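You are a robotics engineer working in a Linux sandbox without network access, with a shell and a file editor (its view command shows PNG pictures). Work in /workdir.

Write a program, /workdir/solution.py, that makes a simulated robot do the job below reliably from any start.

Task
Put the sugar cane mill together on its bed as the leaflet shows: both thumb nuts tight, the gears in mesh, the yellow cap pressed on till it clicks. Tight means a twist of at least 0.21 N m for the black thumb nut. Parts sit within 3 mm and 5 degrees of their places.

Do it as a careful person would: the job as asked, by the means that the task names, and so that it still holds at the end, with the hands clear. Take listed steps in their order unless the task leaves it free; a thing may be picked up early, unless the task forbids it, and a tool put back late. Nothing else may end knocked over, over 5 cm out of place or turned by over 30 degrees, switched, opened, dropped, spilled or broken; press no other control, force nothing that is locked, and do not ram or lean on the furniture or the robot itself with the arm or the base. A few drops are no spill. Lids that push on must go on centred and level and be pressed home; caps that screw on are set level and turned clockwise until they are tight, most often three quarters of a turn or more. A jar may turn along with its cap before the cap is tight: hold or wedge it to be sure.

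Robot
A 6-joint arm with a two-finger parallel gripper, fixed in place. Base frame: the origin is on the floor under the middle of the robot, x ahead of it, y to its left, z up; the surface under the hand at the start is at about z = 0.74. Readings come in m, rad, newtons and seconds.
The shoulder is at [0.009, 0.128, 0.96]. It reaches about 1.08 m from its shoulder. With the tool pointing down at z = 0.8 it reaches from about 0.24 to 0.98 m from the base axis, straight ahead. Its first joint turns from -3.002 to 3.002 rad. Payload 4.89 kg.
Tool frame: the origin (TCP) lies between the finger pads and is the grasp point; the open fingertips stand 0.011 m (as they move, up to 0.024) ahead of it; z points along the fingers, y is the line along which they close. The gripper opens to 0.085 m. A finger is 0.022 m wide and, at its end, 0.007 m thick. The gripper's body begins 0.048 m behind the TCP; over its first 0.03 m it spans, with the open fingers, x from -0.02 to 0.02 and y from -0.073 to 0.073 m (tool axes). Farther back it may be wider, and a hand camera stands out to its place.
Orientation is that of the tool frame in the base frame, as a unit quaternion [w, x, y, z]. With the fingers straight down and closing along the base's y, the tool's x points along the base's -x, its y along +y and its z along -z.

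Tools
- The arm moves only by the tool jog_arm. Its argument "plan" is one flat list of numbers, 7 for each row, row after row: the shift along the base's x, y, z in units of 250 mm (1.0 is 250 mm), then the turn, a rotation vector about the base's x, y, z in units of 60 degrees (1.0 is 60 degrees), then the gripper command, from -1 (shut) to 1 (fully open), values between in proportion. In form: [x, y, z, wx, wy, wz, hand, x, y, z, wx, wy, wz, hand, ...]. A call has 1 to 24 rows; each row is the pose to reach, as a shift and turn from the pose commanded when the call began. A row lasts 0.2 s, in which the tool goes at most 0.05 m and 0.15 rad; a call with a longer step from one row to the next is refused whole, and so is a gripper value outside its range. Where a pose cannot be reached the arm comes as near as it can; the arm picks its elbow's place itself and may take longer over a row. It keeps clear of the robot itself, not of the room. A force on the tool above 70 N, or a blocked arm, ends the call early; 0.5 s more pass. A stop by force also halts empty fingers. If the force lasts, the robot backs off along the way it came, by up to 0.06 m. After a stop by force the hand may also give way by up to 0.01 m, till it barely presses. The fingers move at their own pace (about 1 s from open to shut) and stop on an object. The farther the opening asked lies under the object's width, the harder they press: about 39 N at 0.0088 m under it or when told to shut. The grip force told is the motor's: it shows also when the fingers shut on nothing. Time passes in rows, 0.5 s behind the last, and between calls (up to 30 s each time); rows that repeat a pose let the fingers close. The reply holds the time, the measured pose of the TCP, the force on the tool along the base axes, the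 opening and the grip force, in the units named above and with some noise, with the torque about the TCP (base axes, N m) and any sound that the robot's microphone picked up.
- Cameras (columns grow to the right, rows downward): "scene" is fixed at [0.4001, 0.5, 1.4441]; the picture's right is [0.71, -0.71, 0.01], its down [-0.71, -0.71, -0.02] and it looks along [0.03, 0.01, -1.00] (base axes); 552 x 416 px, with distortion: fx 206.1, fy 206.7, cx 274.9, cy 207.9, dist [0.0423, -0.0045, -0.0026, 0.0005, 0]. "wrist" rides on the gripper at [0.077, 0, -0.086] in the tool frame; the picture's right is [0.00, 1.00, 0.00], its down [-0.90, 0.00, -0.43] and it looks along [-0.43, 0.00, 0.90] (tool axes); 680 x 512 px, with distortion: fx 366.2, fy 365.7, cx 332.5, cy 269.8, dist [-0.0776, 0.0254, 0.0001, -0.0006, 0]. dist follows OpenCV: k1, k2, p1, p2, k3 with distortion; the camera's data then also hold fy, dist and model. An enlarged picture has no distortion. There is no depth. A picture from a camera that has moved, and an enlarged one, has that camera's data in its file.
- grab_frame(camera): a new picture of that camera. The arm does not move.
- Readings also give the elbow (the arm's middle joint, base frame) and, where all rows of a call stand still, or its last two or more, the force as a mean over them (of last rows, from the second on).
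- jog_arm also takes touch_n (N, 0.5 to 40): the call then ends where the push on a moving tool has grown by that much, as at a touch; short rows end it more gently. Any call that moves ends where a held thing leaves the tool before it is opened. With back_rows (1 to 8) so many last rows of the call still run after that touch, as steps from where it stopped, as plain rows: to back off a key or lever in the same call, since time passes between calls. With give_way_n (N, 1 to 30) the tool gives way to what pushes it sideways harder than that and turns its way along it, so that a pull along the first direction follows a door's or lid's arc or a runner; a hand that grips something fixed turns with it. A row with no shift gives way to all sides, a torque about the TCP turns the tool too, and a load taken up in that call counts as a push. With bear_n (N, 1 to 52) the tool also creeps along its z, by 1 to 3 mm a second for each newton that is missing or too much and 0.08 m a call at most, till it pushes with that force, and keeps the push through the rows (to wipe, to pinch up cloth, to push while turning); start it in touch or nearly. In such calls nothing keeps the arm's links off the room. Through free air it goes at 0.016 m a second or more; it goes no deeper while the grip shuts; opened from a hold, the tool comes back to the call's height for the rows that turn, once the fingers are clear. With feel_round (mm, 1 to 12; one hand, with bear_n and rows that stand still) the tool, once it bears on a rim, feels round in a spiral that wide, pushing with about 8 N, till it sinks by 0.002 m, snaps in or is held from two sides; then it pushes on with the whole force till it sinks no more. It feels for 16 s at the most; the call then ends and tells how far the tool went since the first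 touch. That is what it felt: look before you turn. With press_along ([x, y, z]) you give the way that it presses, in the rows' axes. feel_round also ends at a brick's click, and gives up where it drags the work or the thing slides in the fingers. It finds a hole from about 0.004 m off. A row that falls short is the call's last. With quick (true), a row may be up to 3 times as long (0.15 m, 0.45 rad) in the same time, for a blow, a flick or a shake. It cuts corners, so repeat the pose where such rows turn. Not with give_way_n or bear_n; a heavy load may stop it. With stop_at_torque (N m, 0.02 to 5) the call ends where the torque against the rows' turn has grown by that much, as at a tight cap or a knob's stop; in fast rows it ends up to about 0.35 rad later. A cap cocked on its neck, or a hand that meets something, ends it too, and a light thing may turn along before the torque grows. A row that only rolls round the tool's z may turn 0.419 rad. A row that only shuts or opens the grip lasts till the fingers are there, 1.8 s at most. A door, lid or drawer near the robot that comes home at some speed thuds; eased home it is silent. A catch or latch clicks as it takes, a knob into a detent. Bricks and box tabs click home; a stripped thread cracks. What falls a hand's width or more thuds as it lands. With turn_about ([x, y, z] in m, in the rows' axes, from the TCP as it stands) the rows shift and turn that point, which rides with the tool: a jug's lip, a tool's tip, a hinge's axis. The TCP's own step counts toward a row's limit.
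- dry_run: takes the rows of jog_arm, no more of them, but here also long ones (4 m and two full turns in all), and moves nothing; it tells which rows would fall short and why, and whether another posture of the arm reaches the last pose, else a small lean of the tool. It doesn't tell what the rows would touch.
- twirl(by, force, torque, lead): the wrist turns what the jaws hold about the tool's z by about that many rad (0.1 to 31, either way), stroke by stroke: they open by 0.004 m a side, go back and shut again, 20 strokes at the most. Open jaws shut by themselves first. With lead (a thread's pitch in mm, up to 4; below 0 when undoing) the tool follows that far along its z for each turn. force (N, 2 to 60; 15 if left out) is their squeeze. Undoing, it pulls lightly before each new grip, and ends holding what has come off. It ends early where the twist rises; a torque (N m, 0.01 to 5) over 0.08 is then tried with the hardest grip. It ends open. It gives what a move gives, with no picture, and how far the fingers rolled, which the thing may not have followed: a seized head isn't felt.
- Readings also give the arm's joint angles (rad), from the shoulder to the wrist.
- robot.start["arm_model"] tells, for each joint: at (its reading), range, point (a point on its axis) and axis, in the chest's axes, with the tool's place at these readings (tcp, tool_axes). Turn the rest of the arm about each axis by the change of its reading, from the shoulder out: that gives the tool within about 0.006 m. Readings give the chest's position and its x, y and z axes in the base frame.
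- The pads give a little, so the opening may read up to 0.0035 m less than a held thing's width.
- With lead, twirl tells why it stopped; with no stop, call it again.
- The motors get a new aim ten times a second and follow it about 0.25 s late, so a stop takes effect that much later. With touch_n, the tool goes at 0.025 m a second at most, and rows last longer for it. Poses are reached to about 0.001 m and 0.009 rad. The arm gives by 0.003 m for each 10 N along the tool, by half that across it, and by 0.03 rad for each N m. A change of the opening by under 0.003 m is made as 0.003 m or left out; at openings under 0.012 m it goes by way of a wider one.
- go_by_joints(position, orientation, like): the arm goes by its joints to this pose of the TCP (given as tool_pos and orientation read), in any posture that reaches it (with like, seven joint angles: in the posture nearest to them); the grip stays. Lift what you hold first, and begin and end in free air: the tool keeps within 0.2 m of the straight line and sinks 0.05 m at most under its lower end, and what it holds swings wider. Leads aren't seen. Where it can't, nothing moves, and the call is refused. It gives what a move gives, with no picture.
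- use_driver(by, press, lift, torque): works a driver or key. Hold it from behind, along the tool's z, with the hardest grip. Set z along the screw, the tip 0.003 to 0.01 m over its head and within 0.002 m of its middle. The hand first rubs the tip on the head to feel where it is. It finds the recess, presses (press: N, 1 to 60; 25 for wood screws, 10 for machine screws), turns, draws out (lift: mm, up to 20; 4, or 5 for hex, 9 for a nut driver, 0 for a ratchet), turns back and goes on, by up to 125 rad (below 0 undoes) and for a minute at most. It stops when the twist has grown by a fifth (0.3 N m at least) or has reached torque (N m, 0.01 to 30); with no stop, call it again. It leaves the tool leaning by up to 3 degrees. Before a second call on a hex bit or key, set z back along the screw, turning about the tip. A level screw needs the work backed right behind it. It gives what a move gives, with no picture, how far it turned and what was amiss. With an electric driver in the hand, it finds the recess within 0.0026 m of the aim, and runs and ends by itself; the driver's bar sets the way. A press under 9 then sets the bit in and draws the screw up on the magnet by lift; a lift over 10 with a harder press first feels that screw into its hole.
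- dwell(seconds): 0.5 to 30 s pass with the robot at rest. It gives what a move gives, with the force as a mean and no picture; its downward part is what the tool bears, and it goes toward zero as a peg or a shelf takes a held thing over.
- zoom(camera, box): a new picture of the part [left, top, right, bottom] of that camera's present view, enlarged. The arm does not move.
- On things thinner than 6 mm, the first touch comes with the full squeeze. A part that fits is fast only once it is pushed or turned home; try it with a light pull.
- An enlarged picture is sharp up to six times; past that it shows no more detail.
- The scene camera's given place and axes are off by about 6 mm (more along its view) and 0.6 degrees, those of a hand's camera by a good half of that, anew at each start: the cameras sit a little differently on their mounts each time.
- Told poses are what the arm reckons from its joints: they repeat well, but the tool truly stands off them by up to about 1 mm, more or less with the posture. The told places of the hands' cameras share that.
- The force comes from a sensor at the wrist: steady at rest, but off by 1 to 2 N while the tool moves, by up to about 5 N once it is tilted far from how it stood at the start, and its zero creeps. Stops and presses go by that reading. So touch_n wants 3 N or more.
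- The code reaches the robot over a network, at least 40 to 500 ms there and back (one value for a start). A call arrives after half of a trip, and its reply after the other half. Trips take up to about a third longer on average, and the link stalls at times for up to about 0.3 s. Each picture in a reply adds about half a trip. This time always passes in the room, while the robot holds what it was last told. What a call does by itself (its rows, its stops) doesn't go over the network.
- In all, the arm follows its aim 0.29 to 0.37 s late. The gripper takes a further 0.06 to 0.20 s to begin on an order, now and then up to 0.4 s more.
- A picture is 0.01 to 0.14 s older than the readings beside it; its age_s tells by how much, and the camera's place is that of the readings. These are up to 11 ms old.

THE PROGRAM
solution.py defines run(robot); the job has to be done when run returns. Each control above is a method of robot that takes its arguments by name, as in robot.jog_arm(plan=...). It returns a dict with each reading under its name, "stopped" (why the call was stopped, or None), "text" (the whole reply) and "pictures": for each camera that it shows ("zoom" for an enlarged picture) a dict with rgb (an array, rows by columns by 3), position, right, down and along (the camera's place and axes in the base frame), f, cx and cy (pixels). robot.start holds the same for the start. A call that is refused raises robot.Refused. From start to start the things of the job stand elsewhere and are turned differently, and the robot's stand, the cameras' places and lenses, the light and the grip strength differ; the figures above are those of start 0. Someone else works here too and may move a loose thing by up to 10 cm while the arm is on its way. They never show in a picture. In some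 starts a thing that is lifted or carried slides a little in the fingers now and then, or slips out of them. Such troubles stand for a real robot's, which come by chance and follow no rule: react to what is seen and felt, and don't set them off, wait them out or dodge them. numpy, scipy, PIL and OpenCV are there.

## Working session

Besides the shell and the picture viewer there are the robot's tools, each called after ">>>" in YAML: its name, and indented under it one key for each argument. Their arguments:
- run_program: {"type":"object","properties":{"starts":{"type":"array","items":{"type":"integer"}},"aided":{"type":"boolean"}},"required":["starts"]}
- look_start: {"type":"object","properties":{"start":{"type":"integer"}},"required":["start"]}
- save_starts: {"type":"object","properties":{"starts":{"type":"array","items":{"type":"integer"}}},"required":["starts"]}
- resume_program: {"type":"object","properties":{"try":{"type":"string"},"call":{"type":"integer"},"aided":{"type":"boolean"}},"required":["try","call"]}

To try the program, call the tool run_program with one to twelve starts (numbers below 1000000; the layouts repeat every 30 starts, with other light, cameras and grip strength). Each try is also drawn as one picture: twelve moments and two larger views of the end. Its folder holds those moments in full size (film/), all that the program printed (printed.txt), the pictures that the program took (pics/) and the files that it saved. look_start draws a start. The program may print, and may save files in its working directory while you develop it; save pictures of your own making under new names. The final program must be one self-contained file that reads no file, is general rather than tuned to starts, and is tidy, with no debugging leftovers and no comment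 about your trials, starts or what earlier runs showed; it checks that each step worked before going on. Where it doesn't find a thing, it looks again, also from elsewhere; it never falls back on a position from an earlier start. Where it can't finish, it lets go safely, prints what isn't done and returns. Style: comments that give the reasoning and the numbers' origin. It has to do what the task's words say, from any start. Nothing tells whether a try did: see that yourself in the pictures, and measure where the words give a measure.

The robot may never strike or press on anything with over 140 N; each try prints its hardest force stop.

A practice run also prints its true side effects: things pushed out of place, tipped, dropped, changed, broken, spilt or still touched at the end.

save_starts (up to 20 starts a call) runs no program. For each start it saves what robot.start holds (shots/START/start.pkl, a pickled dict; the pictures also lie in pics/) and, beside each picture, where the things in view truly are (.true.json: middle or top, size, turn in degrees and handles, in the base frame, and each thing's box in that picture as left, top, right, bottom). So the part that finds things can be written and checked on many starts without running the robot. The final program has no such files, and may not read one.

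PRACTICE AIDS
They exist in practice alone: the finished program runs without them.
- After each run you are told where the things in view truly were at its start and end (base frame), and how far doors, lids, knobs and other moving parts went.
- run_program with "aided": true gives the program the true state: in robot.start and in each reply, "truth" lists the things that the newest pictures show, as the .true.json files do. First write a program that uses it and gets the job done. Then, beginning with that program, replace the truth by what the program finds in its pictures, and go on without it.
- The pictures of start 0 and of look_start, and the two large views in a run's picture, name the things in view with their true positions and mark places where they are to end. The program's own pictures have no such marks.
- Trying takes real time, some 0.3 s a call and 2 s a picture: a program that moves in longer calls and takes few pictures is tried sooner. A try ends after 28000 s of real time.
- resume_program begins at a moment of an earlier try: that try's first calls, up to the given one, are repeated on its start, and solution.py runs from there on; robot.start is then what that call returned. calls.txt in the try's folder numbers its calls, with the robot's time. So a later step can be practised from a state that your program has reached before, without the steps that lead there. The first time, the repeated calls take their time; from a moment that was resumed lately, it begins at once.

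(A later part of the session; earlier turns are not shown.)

```bash
cd /workdir; cat src/40_arm.py src/50_find.py
```

```text
# ---------------------------------------------------------------------------- the arm

ROW_SHIFT, ROW_TURN, MOST_ROWS = 0.048, 0.14, 24     # just inside what jog_arm allows
NEAREST = 0.46                                       # a tool nearer to the first joint folds the arm far back
JOINTS = [0, 1, 3, 4, 5, 6]                          # the third of the seven readings is a dummy


class Arm:
    """Moves, grips and pictures, with the latest readings."""

    def __init__(self, robot):
        self.robot = robot
        self.model = {key: np.array(value) for key, value in robot.start["arm_model"].items()}
        self.chest = frame(np.array(robot.start["chest axes"]).T, robot.start["chest position"])
        self.foot = carry(self.chest, self.model["point"][0])
        self.mount_error = np.eye(4)
        self.heard = ""
        # The told places of the TCP and of the camera differ by a steady fraction of a millimetre.
        # The camera's has more digits, so the readings are brought into line with it.
        self.bias = np.zeros(3)
        self.read(robot.start)
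        self.grip = 2 * min(self.opening / FULL_OPENING, 1.0) - 1
        self.frame_size = np.array(robot.start["pictures"]["wrist"]["rgb"].shape[1::-1])
        self.lens = robot.start["pictures"]["wrist"]

    def read(self, reply):
        w, x, y, z = reply["orientation"]
        self.pose = frame(Rotation.from_quat([x, y, z, w]).as_matrix(), reply["tool_pos"] + self.bias)
        self.joints = np.array(reply["joint angles"])[JOINTS]
        self.opening = reply["gripper_width"]
        self.force = np.array(reply.get("mean force", reply["force"]))
        self.squeeze = reply["gripper_force"]
        self.heard += str(reply.get("heard") or "")
        return reply

    def forward(self, joints):
        """The tool's pose at these joint angles, and each joint's axis and a point on it."""
        pose, axes, points = self.chest, [], []
        for k, angle in zip(JOINTS, joints):
            point, axis = self.model["point"][k], self.model["axis"][k]
            axes.append(pose[:3, :3] @ axis)
            points.append(carry(pose, point))
            pose = pose @ shift(*point) @ turn(*axis * (angle - self.model["at"][k])) @ shift(*-point)
        return pose @ frame(self.model["tool_axes"].T, self.model["tcp"]), np.array(axes), np.array(points)

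    def solve(self, target):
        """Joint angles for a pose in the start's elbow-up posture, or None if it is awkward to reach."""
        joints = self.model["at"][JOINTS].astype(float)
        home = self.forward(joints)[0]
        joints[0] += wrap(heading(target[:3, 3] - self.foot) - heading(home[:3, 3] - self.foot))
        joints[5] += wrap(joints[0] - self.model["at"][0] - heading(target[:3, 1]) + heading(home[:3, 1]))
        for _ in range(25):
            pose, axes, points = self.forward(joints)
            error = np.r_[target[:3, 3] - pose[:3, 3], turn_between(pose, target)]
            if np.abs(error).max() < 1e-4:
                break
            slopes = np.c_[np.cross(axes, pose[:3, 3] - points), axes].T
            step = np.linalg.solve(slopes.T @ slopes + 1e-5 * np.eye(6), slopes.T @ error)
            joints += step / max(1.0, np.abs(step).max() / 0.5)
        else:
            return None
        joints[5] = wrap(joints[5])
        # Keep off the stretched elbow, the wrist's singular line and the roll's stops, and do not
        # fold the upper arm back to where the robot's own camera mast stands.
        easy = joints[1] > -0.25 and 0.3 < joints[2] < 2.6 and 0.4 < joints[4] < 2.74 and abs(joints[5]) < 2.85
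        return joints if easy else None

    def jog(self, steps, **options):
        """Run rows, each a shift and a rotation vector from where the tool is aimed now."""
        rows = np.c_[np.array(steps) / np.repeat([0.25, 60 * DEG], 3), np.full(len(steps), self.grip)]
        return self.read(self.robot.jog_arm(plan=rows.ravel().tolist(), **options))

    def outwards(self, pose):
        """The level vector from the arm's first joint to a pose."""
        return (pose[:3, 3] - self.foot) * (1, 1, 0)

    def way_to(self, start, end, speed):
        """Poses 0.2 s apart on the way to `end`: straight, but not across the arm's own foot."""
        joints, final = self.solve(start), self.solve(end)
        joints = self.joints if joints is None else joints
        # Roll the way round that the wrist's stops allow.
        roll = None if final is None else (final[5] - joints[5]) - (final[0] - joints[0])
        least = min(NEAREST, *(np.linalg.norm(self.outwards(pose)) for pose in (start, end)))

        def at(share):
            pose = between(start, end, share, roll)
            out = self.outwards(pose)
            return shift(*out * max(0.0, least / np.linalg.norm(out) - 1)) @ pose

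        rough = [at(share) for share in np.linspace(0, 1, 11)]
        rows = max(max(apart(a, b) / min(0.2 * speed, ROW_SHIFT), np.linalg.norm(turn_between(a, b)) / ROW_TURN)
                   for a, b in zip(rough, rough[1:]))
        # Eased rows peak at 1.5 times their mean length.
        share = np.linspace(0, 1, int(1.5 * 10 * rows) + 2)
        return [at(s) for s in share ** 2 * (3 - 2 * share)]

    def follow(self, poses, **options):
        """Run through poses, the first of which is where the tool is; the reason for an early end, if any."""
        for k in range(0, len(poses) - 1, MOST_ROWS):
            base = poses[k]
            reply = self.jog([np.r_[pose[:3, 3] - base[:3, 3], turn_between(base, pose)]
                              for pose in poses[k + 1:k + 1 + MOST_ROWS]], **options)
            if reply["stopped"] or "out of reach" in reply["text"]:
                return reply["stopped"] or "out of reach"
        return None

    def move(self, *targets, speed=0.2):
        """Go straight from pose to pose through free air."""
        poses = [self.pose]
        for target in targets:
            poses += self.way_to(poses[-1], target, speed)[1:]
        ended = self.follow(poses + poses[-1:])
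        if ended:
            raise Setback(f"a move ended early: {ended}")

    def feel(self, way, step=1 * MM, force=3.0):
        """Go by the vector `way` in short rows until something is touched; whether it was."""
        count = int(np.ceil(np.linalg.norm(way) / step))
        ended = self.follow([shift(*way * k / count) @ self.pose for k in range(count + 1)], touch_n=force)
        if ended and "force on the tool changed" not in ended:
            raise Setback(f"a move ended early: {ended}")
        return bool(ended)

    def weigh(self):
        """The steady force on the tool."""
        self.read(self.robot.dwell(seconds=0.5))
        return self.force

    def set_opening(self, opening):
        self.grip = float(np.clip(2 * opening / FULL_OPENING - 1, -1, 1))
        self.jog(np.zeros((2, 6)))

    def picture(self, point=None, span=None):
        """An enlarged hand camera picture `span` wide round a point, or the whole view."""
        box = np.r_[0, 0, self.frame_size]
        if point is not None:
            seen = carry(inverse(self.pose @ MOUNT @ self.mount_error), point)
            middle = seen[:2] / seen[2] * self.lens["f"] + (self.lens["cx"], self.lens["cy"])
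            half = self.frame_size / 2 * np.clip(span / seen[2] * self.lens["f"] / self.frame_size[0], 1 / 6, 1)
            middle = np.clip(middle, half, self.frame_size - half)
            box = np.r_[middle - half, middle + half]
        reply = self.robot.zoom(camera="wrist", box=[int(round(edge)) for edge in box])
        view = View(reply["pictures"]["zoom"], self.mount_error, self.opening)
        self.bias = self.bias + 0.3 * (view.tool[:3, 3] - self.pose[:3, 3])
        self.pose = view.tool
        return view


# ---------------------------------------------------------------------------- finding things

def offsets_within(reach, step):
    """Level offsets on a square grid."""
    side = spaced(-reach, reach, step)
    return np.array([(x, y, 0) for x in side for y in side])


def in_the_way(view, point, reach, things):
    """The things that come within `reach` of the line of sight to a point."""
    line = point + spaced(0, 1, 0.04)[:, None] * (view.pose[:3, 3] - point)
    return [thing for thing in things if thing.distance(line).min() < reach + 0.01]


def search(views, shape, poses, offsets=np.zeros((1, 3)), things=(), blur=1.5):
    """The best agreement among some poses, each tried at all the offsets, and its pose."""
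    blockers = [in_the_way(view, carry(poses[0], shape.middle), shape.size, things) for view in views]
    best = (-1.0, poses[0])
    for pose in poses:
        edges = [view.edges(shape, pose, others, spacing=6) for view, others in zip(views, blockers)]
        scores = sum(len(e) * view.agreement(e, pose, offsets, blur) for view, e in zip(views, edges))
        # A handful of samples can agree by chance, so eight that agree with nothing are added.
        scores = scores / (sum(map(len, edges)) + 8)
        if scores.max() > best[0]:
            best = (scores.max(), shift(*offsets[scores.argmax()]) @ pose)
    return best


def fit(views, shape, pose, spread, pivot, things=(), widths=(3, 2, 1.2, 0.8)):
    """Refine a pose; `spread` tells how free it is along and about the axes of `pivot`."""
    def moved(six):
        return pivot @ twist(six) @ inverse(pivot) @ pose
    middle = carry(pose, shape.middle)
    sightings = [(view, view.edges(shape, pose, in_the_way(view, middle, shape.size, things), spacing=3),
                  lambda six, back=inverse(view.pose): back @ moved(six)) for view in views]
    return moved(fit_edges(sightings, spread, widths))


def settle(views, kind, poses, things, reach):
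    """The agreement and pose of a part that rests within `reach` of one of some poses."""
    core, middle = carry(poses[0], kind.core), carry(poses[0], kind.shape.middle)
    views = [view for view in views if view.inside(view.pixels(np.array([core, middle]))).any()]
    if not views:
        return 0.0, poses[0]
    step = max(1.5 * min(view.pixel_size(core) for view in views), reach / 12)
    pose = search(views, kind.shape, poses, offsets_within(reach, step), things)[1]
    middle, flat = carry(pose, kind.shape.middle), lean(pose[:3, 2]) < 8 * DEG
    # What stands flat is level and at its support's height.
    spread = [3 * MM, 3 * MM, 0.2 * MM, 0.002, 0.002, 0.08 if kind.period or not flat else 1e-4]
    options = [(0.0, fit(views, kind.shape, pose, spread, shift(*middle), things))]
    if not flat:
        # What lies on its side may be propped up; how a roller has rolled about its own axis hardly shows.
        spread = [3 * MM, 3 * MM, 3 * MM, 0.08, 0.08, 0.08 if kind in (GEAR, CRANK, PLATE) else 1e-4]
        options.append((0.02, fit(views, kind.shape, pose, spread, pose @ shift(*kind.shape.middle), things)))
        # The stripes of light along bare metal can draw a fit away from its faint outline.
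        turns = [about(middle, yaw * DEG * UP) @ pose for yaw in (-4, -2, 0, 2, 4)]
        options.append((0.02, search(views, kind.shape, turns, offsets_within(step, step / 3), things, 1.0)[1]))
    scores = [search(views, kind.shape, [pose], things=things, blur=1.0)[0] - doubt for doubt, pose in options]
    return max(scores), options[np.argmax(scores)][1]


class Paint:
    """What some views show of one colour, leaving out the pixels that known things account for."""

    def __init__(self, views, colour, white, things, within):
        # Heights are kept as depths under 2 m, so that the zeros beyond a picture's edge hide everything.
        self.layers = [(view, np.dstack([cv2.GaussianBlur(view.paint(colour, white).astype(np.float32), (0, 0), 1.5),
                                         2 - view.heights(things, colour, within)])) for view in views]

    def share(self, places, marks):
        """For marks set off from each place, the share of their sightings that shows the colour."""
        sums = np.zeros((len(places), 2))
        for view, layer in self.layers:
            near = np.flatnonzero(view.inside(view.pixels(places + marks.mean(0))))
            if len(near):
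                points = places[near, None] + marks
                seen = sample(layer, view.pixels(points))
                free = points[..., 2] > 2 - seen[..., 1]
                sums[near] += np.c_[(seen[..., 0] * free).mean(1), free.mean(1)]
        return sums[:, 0] / (sums[:, 1] + 0.25)


def candidates(paint, kind, cue, rest, region):
    """Places, best first, where a part at one tilt shows its colour: how fully, and the poses to try from each end."""
    marks, flat = carry(rest, cue.marks), lean(rest[:3, 2]) < 8 * DEG
    middle = marks.mean(0)
    spread = np.linalg.norm((marks - middle)[:, :2], axis=1).max()
    # Places are those of the marks' middle, and the part turns about that.
    rest, marks = shift(*-middle * (1, 1, 0)) @ rest, marks - middle * (1, 1, 0)
    places = region[paint.share(region, offsets_within(min(spread, 15 * MM), 7 * MM) + middle * UP) > 0.1]
    if len(places) == 0:
        return
    fine = min(15 * DEG, 3 * MM / np.linalg.norm(carry(rest, kind.shape.corners)[:, :2], axis=1).max())
    # Colour shows how a long thing is turned, though hardly which end is which.
    if spread > 26 * MM:
        step = min(15 * DEG, 6 * MM / spread)
        yaws, flips, tries = np.arange(0, 2 * np.pi, step), (0, np.pi), spaced(-step, step, min(step / 3, fine))
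    else:
        places = (places[:, None] + offsets_within(1 * MM, 2 * MM)).reshape(-1, 3)
        yaws, flips, tries = [0.0], [0.0], np.arange(0, (kind.period if flat else 2 * np.pi) + 1e-6, fine)
    shares = np.array([paint.share(places, carry(turn(z=yaw), marks)) for yaw in yaws])
    if len(cue.bare):
        shares -= 0.5 * paint.share(places, carry(rest, cue.bare))
    best = shares.max(0)
    for _ in range(30):
        k = best.argmax()
        if best[k] < 0.4:
            return
        yaw = yaws[shares[:, k].argmax()]
        yield best[k], [[shift(*places[k]) @ turn(z=yaw + flip + more) @ rest for more in tries] for flip in flips]
        best[np.linalg.norm(places - places[k], axis=1) < np.clip(spread, 10 * MM, 25 * MM)] = 0


def green_patches(view, height):
    """Poses of the green areas that are as broad as the bed, the largest first."""
    step = 4 * MM
    xs = spaced(-1.2, 1.2, step)
    grid = np.stack([*np.meshgrid(xs, xs), np.full((len(xs), len(xs)), height)], -1)
    pixels = view.pixels(grid)
    red, green, blue = np.moveaxis(sample(view.rgb, pixels).astype(float), 2, 0)
    # The bed's paint is far greener than the wall's, even under glare.
    mask = (green > 1.17 * red + 2) & (green > 1.08 * blue + 2) & (np.linalg.norm(grid[..., :2], axis=2) < 1.1)
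    mask = cv2.morphologyEx(mask.astype(np.uint8), cv2.MORPH_CLOSE, np.ones((5, 5)))
    mask = cv2.morphologyEx(mask, cv2.MORPH_OPEN, cv2.getStructuringElement(cv2.MORPH_ELLIPSE, (19, 19)))
    count, labels = cv2.connectedComponents(mask)
    patches = []
    for label in range(1, count):
        points = grid[labels == label]
        area = len(points) * step ** 2
        if 0.015 < area < 0.08:
            long_side = np.linalg.eigh(np.cov(points[:, :2].T))[1][:, 1]
            patches.append((abs(np.log(area / 0.035)), shift(*points.mean(0)) @ turn(z=heading(long_side))))
    return [pose for _, pose in sorted(patches, key=first)]


def calibrate(views, finger_view, bed):
    """The camera's error on its mount and the bed's pose, from views all round the bed's holes.

    Turning about the vertical cannot show the camera's height on the tool; the fingers do.
    """
    side = spaced(-9 * MM, 9 * MM, 0.6 * MM)
    offsets = np.array(list(itertools.product(side, side, side[::3]))) @ finger_view.pose[:3, :3].T
    score, seen_tool = -1.0, finger_view.tool
    for offsets, blur in ((offsets, 2.5), (offsets / 6, 1.0)):
        scores = finger_view.agreement(FINGER_EDGES[::3], seen_tool, offsets, blur)
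        score, seen_tool = scores.max(), shift(*offsets[scores.argmax()]) @ seen_tool
    found = [search([view], BED, [bed @ turn(z=yaw * DEG) for yaw in (-1, 0, 1)], offsets_within(0.02, 1 * MM))
             for view in views]
    if score < 0.3 or sum(score > 0.45 for score, _ in found) < 3:
        raise Setback("the bed's holes or the fingers were not seen well enough")

    def bed_of(unknowns):
        return bed @ shift(*unknowns[6:9]) @ turn(z=unknowns[9])

    # Each sighting: a view, edges, where they seem to be, and where they are by the unknowns.
    sightings = [(view, view.edges(BED_HOLES, pose, spacing=4), pose, bed_of)
                 for view, (score, pose) in zip(views, found) if score > 0.45]
    sightings.append((finger_view, FINGER_EDGES, seen_tool, lambda _: finger_view.tool))
    spread = np.array([3 * MM] * 3 + [0.006] * 3 + [0.01, 0.01, 0.01, 0.03])

    def misses(unknowns):
        pixels = [view.project(carry(inverse(view.told @ twist(unknowns)) @ pose_of(unknowns), edges[::20, :3]))
                  - view.pixels(carry(seen, edges[::20, :3])) for view, edges, seen, pose_of in sightings]
        return np.r_[np.vstack(pixels).ravel() / 3, unknowns / spread]

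    rough = least_squares(misses, np.zeros(10), x_scale=spread).x
    unknowns = rough + fit_edges(
        [(view, edges, lambda more, told=view.told, pose_of=pose_of:
          inverse(told @ twist(rough + more)) @ pose_of(rough + more)) for view, edges, _, pose_of in sightings],
        spread, (4, 3, 2, 1.5, 1, 0.7))
    return twist(unknowns), bed_of(unknowns)
```

```bash
cd /workdir; cat src/60_scene.py src/70_plan.py
```

```text
# ---------------------------------------------------------------------------- the work place

# Edge agreement: true parts reach 0.5 to 0.9 (fine teeth from afar 0.45), bare table stays under 0.35.
SURE, LIKELY, CHANCE = 0.62, 0.42, 0.35
PLAIN = (RACK, PLATE, GEAR)       # nothing else has their colour and size


class Scene:
    """What is known to stand on the table."""

    def __init__(self, bed):
        self.bed = Thing(BED, bed)
        self.level = bed[2, 3] - FLOOR_HEIGHT
        self.table = Thing(Shape(plain_boxes=[np.r_[TABLE_XS, TABLE_YS, -0.02, -0.01] / MM]), raised(bed, -FLOOR_HEIGHT))
        self.leaflet = None
        self.loose, self.fitted = [], []
        self.doubtful = []          # found, but not yet seen from near by
        self.mistaken = []          # found, but not there when seen from near by
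        self.failed = []            # tool poses at which a grasp did not work
        self.white = np.ones(3, np.float32)

    def things(self, but=None):
        every = [self.bed, self.leaflet, *self.fitted, *self.loose]
        return [thing for thing in every if thing is not None and thing is not but]

    def grid(self, step, xs=TABLE_XS, ys=TABLE_YS, inset=0.012):
        """Places in a rectangle of the bed's axes but not under the leaflet, at height zero."""
        xs, ys = (spaced(low + inset, high - inset, step) for low, high in (xs, ys))
        places = carry(self.bed.pose, np.stack(np.meshgrid(xs, ys, -FLOOR_HEIGHT), -1).reshape(-1, 3))
        if self.leaflet:
            x, y, _ = carry(inverse(self.leaflet.pose), places).T
            places = places[(np.abs(x) > 0.215) | (y < 0)]
        return places * (1, 1, 0)

    def supports(self, fallen):
        """Places where parts may rest: on the table, and after a fall on top of the things there too."""
        tops = [thing.skin[thing.distance(thing.skin + 2 * MM * UP) > 1.9 * MM]
                for thing in self.things(self.leaflet) if fallen]
        return np.vstack([self.grid(4 * MM) + self.level * UP, *tops])

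    def missing(self, kind):
        return kind.count - sum(part.kind is kind for part in self.loose + self.fitted)

    def forget(self, part):
        self.loose.remove(part)
        if part in self.doubtful:
            self.doubtful.remove(part)
            self.mistaken.append(part)

    def find_backdrop(self, views):
        """Take the table's colour, and find the leaflet that stands behind the bed."""
        places = (self.grid(0.01) + self.level * UP)[:, None]
        colours = np.vstack([sample(view.rgb, view.pixels(places))[view.inside(view.pixels(places))] for view in views])
        # Bare table is most of what is seen and lighter than nearly all the rest.
        self.white = np.median(colours[colours.sum(1) > np.percentile(colours.sum(1), 40)], axis=0).astype(np.float32)
        poses = [self.bed.pose @ shift(0, 0.2, -FLOOR_HEIGHT) @ turn(z=yaw) @ turn(x=LEAFLET_SLOPE)
                 for yaw in np.arange(-15, 16, 1.5) * DEG]
        score, pose = search(views, LEAFLET, poses, offsets_within(0.13, 4 * MM), [self.bed], blur=2.5)
        if score > 0.3:
            pose = fit(views, LEAFLET, pose, [4 * MM, 4 * MM, 1e-4, 1e-4, 1e-4, 0.03], shift(*pose[:3, 3]), [self.bed])
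            self.leaflet = Thing(LEAFLET, pose)

    def find_parts(self, views, fallen=False):
        """Add the missing parts that these views show, the plainest sightings first."""
        found = {}
        for threshold, kind in itertools.product((SURE, LIKELY, CHANCE), KINDS):
            # Each part that is added explains more of the pictures, so the search for the rest is renewed.
            key = kind, len(self.loose)
            if key not in found:
                found[key] = self.sightings(views, kind, fallen)
            self.accept(found[key], CHANCE if kind in PLAIN else threshold, fallen)

    def sightings(self, views, kind, fallen):
        """Agreements and poses at which a missing part of this kind may be."""
        found, sure, things = [], [], self.things()
        if not self.missing(kind):
            return found
        region = self.supports(fallen)
        for cue in kind.cues[:1 + fallen]:
            # The floor and the walls share the parts' colours. A pillar's top may be seen against them all the same.
            paint = Paint(views, cue.colour, self.white, things, None if cue is PILLAR.cues[0] else self.table)
            for tilt in itertools.takewhile(lambda _: len(sure) < self.missing(kind), cue.tilts):
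                # A first guess from colour alone may be 6 mm out.
                guesses = ((share, ends) for share, ends in candidates(paint, kind, cue, kind.resting(tilt), region)
                           if not all(self.clash(kind.at(pose), things + sure, 6 * MM)
                                      for poses in ends for pose in poses[len(poses) // 2 % 10::10]))
                for share, ends in itertools.islice(guesses, 3 if fallen else kind.count + 4):
                    score, pose = max((settle(views, kind, poses, things, 6 * MM) for poses in ends), key=first)
                    part = kind.at(pose)
                    DEBUG(kind.name, np.linalg.norm(tilt), score, pose)
                    if abs(part.skin[:, 2].min() - kind.at(ends[0][0]).skin[:, 2].min()) < (4 + 4 * fallen) * MM:
                        # A lying pillar's outline is faint, so its colour has to count too.
                        credit = 0.3 * (share - 0.55) * (cue is PILLAR.cues[1]) - 0.03 * tilt.any()
                        found.append((score + credit, part))
                        # Unless parts have fallen, a sure sighting needs no second explanation.
                        sure += [part] * bool(score > SURE and not fallen)
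        return found

    def accept(self, sightings, threshold, fallen):
        for score, part in sorted(sightings, key=first, reverse=True):
            kind = part.kind
            refuted = any(other.kind is kind and apart(other.pose, part.pose) < 6 * MM for other in self.mistaken)
            if score > threshold and self.missing(kind) and not refuted and not self.clash(part, self.things()):
                part.score = score
                self.loose.append(part)
                if score < 0.7 and kind not in PLAIN or fallen:
                    self.doubtful.append(part)

    def confirm(self, part, views, reach=4 * MM):
        """Refine a loose part's pose; whether it is there."""
        score, pose = settle(views, part.kind, [part.pose], self.things(part), reach)
        DEBUG("confirm " + part.kind.name, 0, score, inverse(part.pose) @ pose)
        there = score > (LIKELY if upright(part.pose) else CHANCE)
        if there:
            part.pose = pose
        return there

    def study(self, part, views):
        """Work out afresh how a part lies, from close views all round it; whether it is there."""
        self.loose.remove(part)
        things = self.things()
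        score, pose = settle(views, part.kind, [part.pose], things, 6 * MM)
        options = [(score - 0.03 * (not upright(pose)), part.kind.at(pose)), *self.sightings(views, part.kind, True)]
        self.loose.append(part)
        options = [(score, other.pose) for score, other in options if score > CHANCE and not self.clash(other, things)
                   and np.linalg.norm(other.middle - part.middle) < 0.02 + part.shape.size]
        DEBUG("confirm study " + str(sorted([(round(float(s), 2), round(np.arccos(p[2, 2] * .99999) / DEG)) for s, p in options])[::-1][:6]), 0, score, inverse(part.pose) @ pose)
        if options:
            part.pose = max(options, key=first)[1]
            # A pillar's ends are alike, and it is easiest to stand up by the one nearer to the robot.
            if part.kind is PILLAR and part.pose[:3, 2] @ (3 * UP - part.middle) < 0:
                part.pose = part.pose @ about(part.shape.middle, (np.pi, 0, 0))
        return bool(options)

    def moved(self, views, but=None):
        """The loose parts that these views should show and do not."""
        sights = {part: [view for view in views if self.in_full_view(part, view)] for part in self.loose}
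        return [part for part, seen in sights.items() if part is not but and seen and not self.confirm(part, seen)]

    def in_full_view(self, part, view):
        """Whether most of a part's edges are in a picture, with nothing known in front of them."""
        eye = view.pose[:3, 3]
        every = part.shape.edges(carry(inverse(part.pose), eye), 5 * view.pixel_size(part.middle))
        blockers = in_the_way(view, part.middle, part.shape.size, self.things(part))
        return len(view.edges(part.shape, part.pose, blockers)) > 0.75 * len(every)

    @staticmethod
    def clash(part, things, depth=3 * MM):
        """Whether a supposed part would reach into a thing by more than the pictures can be wrong."""
        centres = carry(part.pose, [cloud.mean(0) for cloud in part.shape.clouds])
        return any(min(thing.distance(part.skin).min(), part.distance(thing.skin).min()) < -depth
                   or thing.distance(centres).min() < 3 * MM - depth for thing in things
                   if np.linalg.norm(thing.middle - part.middle) < thing.shape.size + part.shape.size)


def DEBUG(*a):
    pass


# ---------------------------------------------------------------------------- room to move

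TIGHT = 1.5 * MM      # the least room that the pictures and the arm are good for
ROOMY = 6 * MM        # more room than this earns a grasp no further credit
STEEPEST = 66 * DEG   # a flatter hand would bring the wrist down to the table
NO_ROOM = -1.0
DEPTHS = (16, 12, 9, 7, 5, 3, 1, -1, -3)      # mm that the fingertips may reach past the point that they pinch


class Room:
    """Measures how near the hand, or what it holds, comes to the table and the things on it."""

    def __init__(self, arm, things, level):
        self.arm, self.things, self.level = arm, things, level
        self.points = np.vstack([thing.skin for thing in things])

    def gap(self, shape, pose, most=ROOMY):
        """The distance from a shape to the nearest thing, or `most` if that is less."""
        corners = carry(pose, shape.corners)
        near = self.points[((self.points > corners.min(0) - most) & (self.points < corners.max(0) + most)).all(1)]
        near = carry(inverse(pose), near)
        near = near[((near > shape.corners.min(0) - most) & (near < shape.corners.max(0) + most)).all(1)]
        return min(most, shape.distance(near).min()) if len(near) else most

    def along(self, shape, poses):
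        """The least gap over some poses; the search ends at the first that overlaps."""
        least = ROOMY
        for pose in poses:
            least = min(least, self.gap(shape, pose))
            if least < 0:
                break
        return least

    def overhead(self, shape, pose):
        """The least gap as a shape rises straight up from a pose."""
        return self.along(shape, (raised(pose, z * MM) for z in (4, 9, 16, 25, 37, 52, 70, 92, 120)))

    def above_table(self, shape, pose):
        return carry(pose, shape.corners)[:, 2].min() - self.level

    def reaches(self, pose):
        """Whether the arm can take this pose with its wrist housings (6 cm in radius) clear."""
        joints = self.arm.solve(pose)
        if joints is None:
            return False
        housings = self.arm.forward(joints)[2][3:5]
        return housings[:, 2].min() > self.level + 0.08 and all(
            thing.distance(housings).min() > 0.075 for thing in self.things)

    def for_hand(self, tool, opening, back):
        """The least gap as the hand comes in along its fingers from `back` away, and as it rises."""
        hand, hover = hand_shape(round(opening, 4)), tool @ shift(z=-back)
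        heights = carry(tool, hand.corners)[:, 2] - self.level
        # Only the fingers' ends may come near the table.
        if heights.min() < 1 * MM or heights[hand.corners[:, 2] < -0.025].min() < 8 * MM:
            return NO_ROOM
        gap = self.gap(hand, tool)
        if gap < 0 or not (self.reaches(tool) and self.reaches(raised(hover, 0.03))):
            return NO_ROOM
        gap = min(gap, self.overhead(hand, tool))
        if lean(tool[:3, 2]) > 3 * DEG and gap > 0:
            way_in = (tool @ shift(z=-depth) for depth in spaced(0, back, 0.015)[1:])
            gap = min(gap, self.along(hand, way_in), self.overhead(hand, hover))
        return gap

    def higher(self, pose):
        """A pose 12 mm up, and drawn in if the arm would not reach it otherwise; or None."""
        inwards = -self.arm.outwards(pose) / np.linalg.norm(self.arm.outwards(pose))
        poses = (shift(*inwards * length * MM) @ raised(pose, 12 * MM) for length in (0, 3, 6, 9))
        return next((pose for pose in poses if self.arm.solve(pose) is not None), None)

    def route(self, start, end, load, margin):
        """The poses up and the poses down of a way to `end`, no higher than `load` needs; or None.

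        A load is a list of shapes and their poses in the tool's axes.
        """
        def crowded(pose, margin):
            return any(min(self.gap(shape, pose @ held, margin), self.above_table(shape, pose @ held)) < margin
                       for shape, held in load)

        climbs = [[start], [end]]
        while max(map(len, climbs)) < 32:
            way = self.arm.way_to(climbs[0][-1], climbs[1][-1], 0.1)
            blocked = next((k for k, pose in enumerate(way) if crowded(pose, margin)), None)
            if blocked is None:
                blocked = next((k for k in range(1, len(way) - 1, 3) if not self.reaches(way[k])), None)
            if blocked is None:
                # Of a climb's plumb stretch only the ends matter.
                up, down = ([pose for k, pose in enumerate(climb)
                             if k in (0, len(climb) - 1) or (climb[k + 1] - pose)[:2, 3].any()] for climb in climbs)
                return up[1:], down[::-1]
            # Raise the end that is nearer to the obstacle, or the lower one if it is midway.
            share = blocked / (len(way) - 1)
            for k in sorted((0, 1), key=lambda k: abs(k - share) + 5 * climbs[k][-1][2, 3] * (0.15 < share < 0.85)):
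                pose = self.higher(climbs[k][-1])
                if pose is not None and not ((pose - climbs[k][0])[:2, 3].any() and crowded(pose, TIGHT)):
                    climbs[k].append(pose)
                    break
            else:
                break
        return None


class Grasp:
    """A pinch whose fingertips reach `depth` past a point of the part, and `aside` of it (millimetres)."""

    def __init__(self, kind, point, width, yaw, pitch=0.0, depth=0, aside=0, cost=0.0, lifts=True):
        self.kind, self.width, self.cost, self.lifts = kind, width * MM, cost, lifts
        self.tip = fingertip(self.width)
        self.rest = np.eye(4)       # how the part is to be put down
        self.tool = shift(*np.multiply(point, MM)) @ hand_down(yaw, pitch) @ shift(aside * MM, 0, depth * MM - self.tip)

    @cached_property
    def skin(self):
        """The part's skin in the tool's axes."""
        return carry(inverse(self.tool), self.kind.shape.skin)

    @cached_property
    def back(self):
        """How far the hand has to draw back for its tips to be 15 mm clear of the part."""
        x, y, z = self.skin.T
        return self.tip - z[(np.abs(x) < 0.015) & (np.abs(y) < self.width / 2 + 0.015)].min(initial=self.tip) + 0.015

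    def fouls(self):
        """Whether the opened hand would meet the part itself."""
        hand = hand_shape(round(self.width + 7 * MM, 4))
        return any(hand.distance(self.skin + (0, 0, z)).min() < 2 * MM for z in (0, 0.01, 0.025))


def fitting_grasps(kind):
    """Grasps from straight above, with the fingertips just clear of what the part is fitted on."""
    if kind is PLATE:
        return [Grasp(kind, (x, 0, 1.8), 44, yaw, cost=abs(x) / 6) for x in (0, -12, 12) for yaw in (0, np.pi)]
    if kind is CRANK:
        return [Grasp(kind, (x, 0, 3), 16, yaw, cost=(x - 27) / 6) for x in (27, 38) for yaw in (0, np.pi)]
    if kind in (KING, SIDE):
        return [Grasp(kind, (0, 0, 89), 8.4, k * np.pi / 2) for k in range(4)]
    # A pillar is held high, so that its stud stays below the knuckles.
    low = {STRAINER: 13.5, BUSH: 13.5, PILLAR: 53, NUT: 3, GEAR: 12, CAP: 2}[kind]
    return [Grasp(kind, (0, 0, low), kind.holds[0][3], k * 15 * DEG) for k in range(24)]


def handling_grasps(part, rest):
    """All grasps, the cheapest first, that can take a part as it lies and put it down in the pose `rest`.

    Turning a part over takes a hand that leans one way to pick it up and the other way to put it down.
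    """
    kind, options = part.kind, []
    for x, low, high, width in kind.holds:
        yaws = (0, np.pi) if kind is PLATE or width == 16 else np.arange(24) * 15 * DEG
        for z, yaw, pitch in itertools.product({np.clip(kind.shape.middle[2] / MM, low, high), high}, yaws,
                                               np.arange(-180, 180, 10) * DEG):
            axes = hand_down(yaw, pitch)
            rests = [rest] if upright(rest) else [rest @ turn(z=roll - yaw) for roll in (0, np.pi)]
            poses = [part.pose, min(rests, key=lambda pose: (pose @ axes)[2, 2])]
            leans = np.arccos(np.clip([-(pose @ axes)[2, 2] for pose in poses], -1, 1))
            closing = (part.pose @ axes)[:3, 1]
            if leans.max() < STEEPEST and abs(closing[2]) < np.sin(32 * DEG):
                # Weight that hangs beside the line between the pads twists the part round in them.
                lever = (part.middle - carry(part.pose, np.array([x, 0, z]) * MM)) * (1, 1, 0) / MM
                beside = np.linalg.norm(np.cross(lever, closing))
                cost = ((leans / (35 * DEG)) ** 2).sum() + 6 * abs(closing[2]) + beside / 10 + abs(lever @ closing) / 20
                options.append((cost, (x, low, high, width), z, yaw, pitch, poses, beside < 26))
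    for cost, (x, low, high, width), z, yaw, pitch, poses, lifts in sorted(options, key=first):
        # A leaning finger gets a low part only with its lower corner, so that corner may be put nearer the middle.
        upwards = np.sign((part.pose @ hand_down(yaw, pitch))[2, 0]) if pitch else 0
        for depth, aside in itertools.product(DEPTHS, sorted({0, 6 * upwards, 9 * upwards}, key=abs)):
            grasp = Grasp(kind, (x, 0, z), width, yaw, pitch, depth, aside, cost, lifts)
            tips = carry(grasp.tool, [(a, b, grasp.tip) for a in (-0.011, 0.011)
                                      for b in (-grasp.width / 2 - 0.013, grasp.width / 2 + 0.013)])
            across, _, ahead = carry(inverse(grasp.tool), [(x * MM, 0, h * MM) for h in range(low, high + 1)]).T
            on_pad = ((np.abs(across) < 0.01) & (ahead < grasp.tip - 1 * MM) & (ahead > grasp.tip - 0.035)).sum()
            if on_pad >= min(0.45 * (high - low), 10) and all(
                    carry(pose, tips)[:, 2].min() > carry(pose, kind.shape.corners)[:, 2].min() + 2 * MM
                    for pose in poses) and not grasp.fouls():
                grasp.rest = poses[1]
                yield grasp
                break


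def hooks():
    """Ways to set the shut fingers' lower corner behind the plate, to draw it in when it lies too far off to pinch."""
    for pitch, side in itertools.product(np.array([10, 20, 30, 40]) * DEG, (1, -1)):
        point = (0, side * (26 + 8 * np.tan(pitch)), 2.5)
        yield Grasp(PLATE, point, 0, side * np.pi / 2, -pitch, aside=-11, cost=pitch / (10 * DEG), lifts=False)


class Plan:
    """How to take a part: the grasp, the opening for it, a slide that frees the part, and where it goes."""

    def __init__(self, part, grasp, opening=None, slide=np.zeros(3), worth=0.0):
        self.part, self.grasp, self.slide, self.worth = part, grasp, slide, worth
        self.opening, self.goal = opening or grasp.width + 7 * MM, None


class Planner:
    """Finds ways to take one loose part and to put it somewhere."""

    def __init__(self, arm, scene, part, least=TIGHT):
        self.arm, self.scene, self.part, self.least = arm, scene, part, least
        self.room = Room(arm, scene.things(part), scene.level)

    @cached_property
    def slides(self):
        """Level shifts, the best first, after which the part can rise: it may lie partly under the bed."""
        shape, pose = self.part.shape, self.part.pose
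        if self.room.overhead(shape, pose) > 1 * MM:
            return [np.zeros(3)]
        least, found = min(self.room.gap(shape, pose), 1 * MM) - 0.6 * MM, []
        for angle in np.arange(24) * 15 * DEG:
            way, clear = np.array([np.cos(angle), np.sin(angle), 0]), []
            for length in np.arange(1, 36) * 5 * MM:
                moved = shift(*way * length) @ pose
                if len(clear) == 5 or self.room.gap(shape, moved) < least:
                    break
                if self.room.overhead(shape, moved) > 2 * MM:
                    clear.append(length)
            if clear:
                found.append((clear[0] - 0.02 * len(clear), way * clear[-1]))
        return [slide for _, slide in sorted(found, key=first)]

    @cached_property
    def drags(self):
        """Level shifts, the best first, that bring a part in from beyond the reach of an upright hand."""
        out, found = self.arm.outwards(shift(*self.part.middle)), []
        for angle in heading(-out) + np.arange(-5, 6) * 12 * DEG if np.linalg.norm(out) > 0.85 else ():
            ways = spaced(0.01, 0.16, 0.01)[:, None] * (np.cos(angle), np.sin(angle), 0)
            clear = list(itertools.takewhile(
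                lambda way: self.room.gap(self.part.shape, shift(*way) @ self.part.pose) == ROOMY, ways))
            if len(clear) > 3:
                found.append((np.linalg.norm(out + clear[-2]), clear[-2]))
        return [drag for _, drag in sorted(found, key=first)]

    def pick(self, grasp):
        """The plan to take the part with this grasp, or None."""
        tool = self.part.pose @ grasp.tool
        opening = grasp.width + 7 * MM
        gap = self.room.for_hand(tool, opening, grasp.back)
        if gap < self.least:
            return None
        if gap == ROOMY and self.room.for_hand(tool, opening + 5 * MM, grasp.back) == ROOMY:
            opening += 5 * MM
        slides = self.slides if grasp.lifts else [slide for slide in self.slides if slide.any()] or self.drags
        for slide in slides:
            length = np.linalg.norm(slide)
            # A hook can only pull straight back.
            if grasp.width == 0 and np.cos(heading(slide) - heading(tool[:3, 0])) < np.cos(15 * DEG):
                continue
            way = [shift(*slide * share) @ tool for share in spaced(0, 1, 0.008 / max(length, 1e-9))[1:]]
            if length == 0 or min(self.room.along(hand_shape(round(opening, 4)), way),
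                                  self.room.for_hand(way[-1], opening, grasp.back)) >= self.least:
                failures = sum(apart(tool, other) < 8 * MM and np.linalg.norm(turn_between(tool, other)) < 25 * DEG
                               for other in self.scene.failed)
                return Plan(self.part, grasp, opening, slide, gap / MM - grasp.cost - length / 0.1 - 3 * failures)
        return None

    def best(self, grasps, goal_for):
        """The best plan among grasps, given cheapest first, for which `goal_for` finds a pose to go to."""
        best = None
        for grasp in grasps if self.slides else ():
            if best and best.worth > ROOMY / MM - grasp.cost - 0.2 - np.linalg.norm(best.slide) / 0.1:
                break
            plan = self.pick(grasp)
            if plan and (best is None or plan.worth > best.worth):
                plan.goal = goal_for(plan)
                best = best if plan.goal is None else plan
        return best

    def fitting(self, place):
        """The plan to carry the part straight to its place, or None."""
        if not upright(self.part.pose):
            return None
        grasps = fitting_grasps(self.part.kind)
        for grasp in grasps:
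            grasp.cost += 0.3 * askew(self.part.pose @ grasp.tool)
        return self.best(sorted(grasps, key=lambda grasp: grasp.cost),
                         lambda plan: place.turned_for(self.room, plan.grasp))

    @cached_property
    def spots(self):
        """Some bare places on the table, near the part and within easy reach."""
        places = self.scene.grid(0.025, inset=0.09)
        reach = np.linalg.norm(places[:, :2] - self.arm.foot[:2], axis=1)
        places = places[(reach > 0.5) & (reach < 0.82)]
        free = cKDTree(self.room.points[:, :2]).query(places[:, :2])[0] - self.part.shape.size
        worth = np.minimum(free, 0.06) - 0.06 * np.linalg.norm(places[:, :2] - self.part.middle[:2], axis=1)
        spots = []
        for place in places[np.argsort(-worth)]:
            if len(spots) < 5 and all(np.linalg.norm(place - spot) > 0.08 for spot in spots):
                spots.append(place)
        return spots

    def parking(self, grasp, tool):
        """A pose at a bare spot for the part, with the tool at `tool` in its axes; a lying one points at the robot."""
        shape = self.part.shape
        rest = shift(*-carry(grasp.rest, shape.middle) * (1, 1, 0)) @ grasp.rest
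        rest = raised(rest, self.scene.level - carry(rest, shape.corners)[:, 2].min())
        for spot in self.spots:
            yaws = np.arange(12) * 30 * DEG if rest[2, 2] > 0.1 else heading(-spot) + np.array([0, 0.4, -0.4])
            poses = [shift(*spot) @ turn(z=yaw) @ rest for yaw in yaws]
            for pose in sorted(poses, key=lambda pose: askew(pose @ tool)):
                if self.room.gap(shape, pose, 0.022) == 0.022 and self.room.for_hand(
                        pose @ tool, grasp.width + 0.012, grasp.back) == ROOMY:
                    return pose
        return None

    def staging(self):
        """The plan to stand the part up at a bare spot; failing that, to make that possible."""
        def goal_for(plan):
            return self.parking(plan.grasp, plan.grasp.tool) if plan.grasp.lifts else shift(*plan.slide) @ part.pose

        part = self.part
        # A squat part need only be tipped past its balance: it rocks onto its base, or at worst onto its side.
        tilts = ((0,) if upright(part.pose) or part.kind in (PLATE, CRANK) else
                 (0, 90) if part.kind in (KING, SIDE, PILLAR) else (0, 20, 40, 60, 70, 90))
        choices = [handling_grasps(part, part.kind.resting((0, tilt * DEG, 0), self.scene.level)) for tilt in tilts]
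        plans = (self.best(grasps, goal_for) for grasps in choices + [hooks()] * (part.kind is PLATE))
        return next(filter(None, plans), None)


def askew(tool):
    """How far a tool is turned from the arm's easiest posture, with the camera looking outwards."""
    return abs(wrap(heading(tool[:3, 1]) - np.pi / 2 - heading(tool[:3, 3])))


class Place:
    """Where one part belongs, and how far its step has come."""

    def __init__(self, bed, kind, seat, yaw, mouth):
        self.kind, self.mouth = kind, mouth * MM
        self.pose = bed @ shift(*np.multiply(seat, MM)) @ turn(z=yaw * DEG)
        self.tried = self.done = False
        self.fastened = kind not in (NUT, CAP)

    def room_at(self, room, tool, grasp):
        """The gap that the hand has here. Its tips are meant to end just above the seat, so that is not counted."""
        return room.for_hand(raised(tool, 4.5 * MM), grasp.width + 6 * MM, self.mouth + 0.015)

    def turned_for(self, room, grasp):
        """Of the part's equal poses here, the one that leaves the hand most room, or None."""
        poses = [self.pose @ turn(z=yaw) for yaw in np.arange(0, 6.28, self.kind.period or 15 * DEG)]
        best, worth = None, TIGHT / MM - 1
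        for cost, pose in sorted(((0.3 * askew(pose @ grasp.tool), pose) for pose in poses), key=first):
            if worth > ROOMY / MM - cost - 0.5:
                break
            gap = self.room_at(room, pose @ grasp.tool, grasp)
            if gap > TIGHT and gap / MM - cost > worth:
                best, worth = pose, gap / MM - cost
        return best
```

```bash
cd /workdir; cat src/80_look.py
```

```text
# ---------------------------------------------------------------------------- looking round

# Changes to a wanted view, the smallest first: their cost, turn, pitch and the factor on its distance.
VIEW_CHANGES = sorted((abs(yaw) + 3 * abs(pitch) + 4 * (factor - 1), yaw, pitch, factor) for yaw, pitch, factor
                      in itertools.product(np.arange(-5, 6) * 0.5, np.arange(-5, 4) * 0.15, (1, 1.25)))
ALL_ROUND = (2.1, 0, -2.1)


def aimed(point, distance, yaw, pitch):
    """The tool's pose that puts a point in the middle of the camera's view, at this distance."""
    axes = hand_down(yaw, pitch)
    camera = axes @ MOUNT
    return shift(*(point - camera[:3, 3] - distance * camera[:3, 2])) @ axes


class Lookout:
    """Takes the hand about the table, and keeps the scene up to date with what its camera sees."""

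    def __init__(self, arm):
        self.arm, self.scene = arm, None
        self.bearings = itertools.cycle((0.8, -0.8, 1.6, -1.6, 0.0))
        self.bearing = 0.0          # of the next looks, from straight outwards; it changes after a setback
        self.surveys = 0

    def room(self):
        return Room(self.arm, self.scene.things(), self.scene.level)

    def travel(self, end, hold=None):
        """Go to a pose over whatever is in the way; with a part, by the route where a slip does least harm."""
        room, start = self.room(), self.arm.pose
        load = [(hand_shape(round(self.arm.opening, 3)), np.eye(4))] + ([(hold.part.shape, hold.pose)] if hold else [])
        for margin in (0.012, 0.006) if hold else (0.03, 0.01):
            routes = [room.route(start, end, load, margin)]
            for stop in self.stops(end, hold) if hold else ():
                if before := room.route(start, stop, load, margin):
                    # There is no need to come down at the stop.
                    after = room.route(before[1][0], end, load, margin)
                    routes.append(after and (before[0] + before[1][:1] + after[0], after[1]))
            routes = [up + down for up, down in filter(None, routes)]
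            if routes:
                return self.arm.move(*min(routes, key=lambda route: self.harm([start, *route], hold) if hold else 0))
        raise Setback("no clear way was found")

    def stops(self, end, hold):
        """Low poses round the bed, a hand's width off it, that are not far out of a held part's way."""
        scene, part, here = self.scene, hold.part.kind.at(end @ hold.pose), hold.thing.middle
        x = carry(inverse(scene.bed.pose), part.middle)[0]
        for stop in [(x, -0.15), (x, 0.11), (-0.21, -0.12), (0.21, -0.12), (-0.21, 0.08), (0.21, 0.08)]:
            stop = carry(scene.bed.pose, (*stop, 0))
            legs = np.linalg.norm([(stop - here)[:2], (stop - part.middle)[:2], (part.middle - here)[:2]], axis=1)
            pose = shift(*(stop - part.middle)[:2], scene.level + 0.015 - part.skin[:, 2].min()) @ end
            if legs[0] + legs[1] < legs[2] + 0.15 and legs.min() > 0.05 and self.arm.solve(pose) is not None:
                yield pose

    def harm(self, poses, hold):
        """A route's length, counting more where the part is high, over loose things and above all over the mill."""
        scene, shape = self.scene, hold.part.shape
        corners = [carry(pose @ hold.pose, shape.middle) for pose in poses]
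        points = np.vstack([np.linspace(a, b, 20) for a, b in zip(corners, corners[1:])])
        under = points * (1, 1, 0) + (scene.level + 0.02) * UP
        weights = 1 + sum((4 if thing is scene.bed else 1) * (thing.distance(under) < 0.025)
                          for thing in [scene.bed, *scene.loose])
        return (weights * (points[:, 2] - scene.level + 0.02))[1:] @ np.linalg.norm(np.diff(points, axis=0), axis=1)

    def look(self, point, distance, span, yaw=0.0, pitch=0.0, part=None):
        """A picture of a point, from as near to the view asked for as leaves `part` in sight and the hand room."""
        room, least, best = self.room(), np.inf, None
        for cost, more_yaw, more_pitch, factor in VIEW_CHANGES:
            pose = aimed(point, distance * factor, heading(point) + yaw + more_yaw, pitch + more_pitch)
            if cost < least and room.gap(hand_shape(FULL_OPENING), pose, 0.03) == 0.03 and room.reaches(pose):
                if part:
                    points, eye = part.skin[::20], (pose @ MOUNT)[:3, 3]
                    cost += 5 * np.any([thing.hides(points, eye, 0) for thing in self.scene.things(part)], 0).mean()
                if cost < least:
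                    least, best = cost, pose
        if best is None:
            raise Setback("no place to look from was found")
        if np.abs(best - self.arm.pose).max() > 0.01:
            self.travel(best)
        if self.arm.opening < FULL_OPENING - 3 * MM:
            self.arm.set_opening(FULL_OPENING)
        return self.arm.picture(point, span)

    def bed_guesses(self):
        """Places to look for the bed: green areas in the scene camera's picture, then all round the robot."""
        picture = self.arm.robot.grab_frame(camera="scene")["pictures"]["scene"]
        yield from (pose[:3, 3] for pose in green_patches(View(picture), TABLE_NOMINAL + FLOOR_HEIGHT))
        for angle in heading(self.arm.pose[:3, 3]) + np.array([0, 0.6, 1.2, -0.6, -1.2]):
            yield np.array([0.68 * np.cos(angle), 0.68 * np.sin(angle), TABLE_NOMINAL + FLOOR_HEIGHT])

    def find_bed(self):
        """The bed's pose to a few millimetres. The hand keeps above anything that could stand on the table."""
        for point in self.bed_guesses():
            poses = (aimed(point, 0.45, heading(point), pitch) for pitch in (0.1, 0, -0.2, 0.3))
            pose = next((pose for pose in poses if self.arm.solve(pose) is not None), None)
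            if pose is not None:
                self.arm.move(pose)
                view = self.arm.picture(point, 0.6)
                for patch in green_patches(view, point[2]):
                    # The spout faces the robot, and the middle hole lies 17.5 mm behind the tray's middle.
                    guess = patch @ turn(z=np.pi * (patch[:3, 1] @ point < 0)) @ shift(y=17.5 * MM)
                    score, bed = search([view], BED, [guess @ turn(z=yaw * DEG) for yaw in range(-8, 9)],
                                        offsets_within(0.03, 2 * MM))
                    if score > 0.4:
                        return bed
        raise Setback("the bed was not seen")

    def set_up(self):
        """Find the bed, calibrate the camera on it and find the parts."""
        arm = self.arm
        arm.mount_error = np.eye(4)
        self.scene = Scene(self.find_bed())
        bed = self.scene.bed.pose
        middle = carry(bed, (0, -0.015, 0))
        back = heading(bed[:3, 1]) - heading(middle) + 0.2 * self.bearing
        views = [self.look(middle, 0.3, 0.25, back + yaw) for yaw in (0, 1.5, 2.6, -2.6, -1.5)]
        views.append(self.look(middle, 0.36, 0.25, back, -0.4))
        arm.mount_error, bed = calibrate(views, arm.picture(carry(arm.pose, (0.011, 0, -0.005)), 0.125), bed)
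        self.scene = Scene(bed)
        self.take_stock()

    def survey(self):
        """Overlapping pictures of the whole table, aimed differently each time."""
        bed, views, odd = self.scene.bed.pose, [], self.surveys % 2
        xs = (-0.52, -0.28, 0, 0.28, 0.52) if odd else (-0.45, -0.15, 0.15, 0.45)
        for x, y in [(x, -0.13 - 0.04 * odd) for x in xs] + [(x, 0.12) for x in xs[::-1]]:
            point = carry(bed, (x, y, -FLOOR_HEIGHT))
            yaw = heading(bed[:3, 1]) - 0.6 * x - heading(point) + 0.3 * odd + 0.3 * self.bearing
            views.append(self.look(point, 0.46, 0.62, yaw, 0.3 if odd else 0.15))
        self.surveys += 1
        self.scene.find_backdrop(views)
        self.scene.mistaken.clear()
        return views

    def take_stock(self, near=None):
        """Look for the missing parts: round the point where one was lost, if any, then twice all over the table."""
        scene = self.scene
        for sweep in range(near is None, 3):
            if sweep == 0:
                near = near * (1, 1, 0) + scene.level * UP
                views = [self.look(near, 0.38, 0.5, self.bearing + yaw, 0.15) for yaw in ALL_ROUND]
                # What fell may have knocked something else.
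                for part in scene.moved(views):
                    self.check(part)
            else:
                views = self.survey()
            # A false sighting may have stood in the way of a true one, so each refusal earns another search.
            for _ in range(3):
                fallen = near is not None or sweep == 2
                scene.find_parts(views, fallen)
                if all([self.check(part, fallen) for part in scene.doubtful[:]]):
                    break
            if not any(map(scene.missing, KINDS)):
                return

    def check(self, part, fallen=False):
        """Measure a loose part from near by; if it is not there, forget it."""
        def view(yaw):
            return self.look(part.middle, 0.28, 0.07 + 2.4 * part.shape.size, self.bearing + yaw, part=part)

        scene = self.scene
        # One view cannot tell which way up a fallen part is, nor how high it is propped.
        if fallen or not upright(part.pose):
            there = scene.study(part, [view(yaw) for yaw in ALL_ROUND])
        else:
            there = any(scene.confirm(part, [view(yaw)], 0.012) for yaw in (0, 1.4))
        if not there:
            scene.forget(part)
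        elif part in scene.doubtful:
            scene.doubtful.remove(part)
        return there

    def inspect(self, part):
        """Measure a part and what stands round it, any of which may have been moved; whether it is there."""
        scene = self.scene
        for other in scene.moved([self.look(part.middle, 0.28, 0.36, self.bearing, part=part)], part) + [part]:
            if other in scene.loose and not self.check(other):
                self.take_stock(other.middle)
        if part in scene.loose and part.kind in SQUARES and upright(part.pose):
            shape, step = SQUARES[part.kind]
            view = self.arm.picture(carry(part.pose, shape.middle), 0.05)
            poses = [part.pose @ turn(z=yaw) for yaw in np.arange(0, 89 * DEG, step)]
            score, pose = search([view], shape, poses, offsets_within(0.8 * MM, 0.4 * MM), blur=2.5)
            DEBUG("square", 0, score, inverse(part.pose) @ pose)
            part.pose = frame(pose[:3, :3], part.pose[:3, 3])
        return part in scene.loose

    def on_place(self, place, view):
        """The part that a picture shows on a place or above it on its shaft, or None."""
        kind, things = place.kind, self.scene.things()
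        yaws = {KING: (0, 22, 45, 67), SIDE: (0, 22, 45, 67), GEAR: range(-15, 15, 3), CRANK: range(-12, 13)}
        poses = [place.pose @ turn(z=yaw * DEG) for yaw in yaws.get(kind, (0,))]
        offsets = offsets_within(0.5 * MM, 0.5 * MM) + spaced(-1 * MM, place.mouth, 0.5 * MM)[:, None, None] * UP
        pose = search([view], kind.shape, poses, offsets.reshape(-1, 3), things, blur=2.5)[1]
        pose = fit([view], kind.shape, pose, [0.3 * MM, 0.3 * MM, 1 * MM, 0.003, 0.003, 0.03 if kind.period else 1e-4],
                   pose @ shift(*kind.shape.middle), things, (3, 2, 1))
        score = search([view], kind.shape, [pose], things=things)[0]
        DEBUG("on_place " + kind.name, 0, score, inverse(place.pose) @ pose)
        return kind.at(pose) if score > LIKELY else None
```

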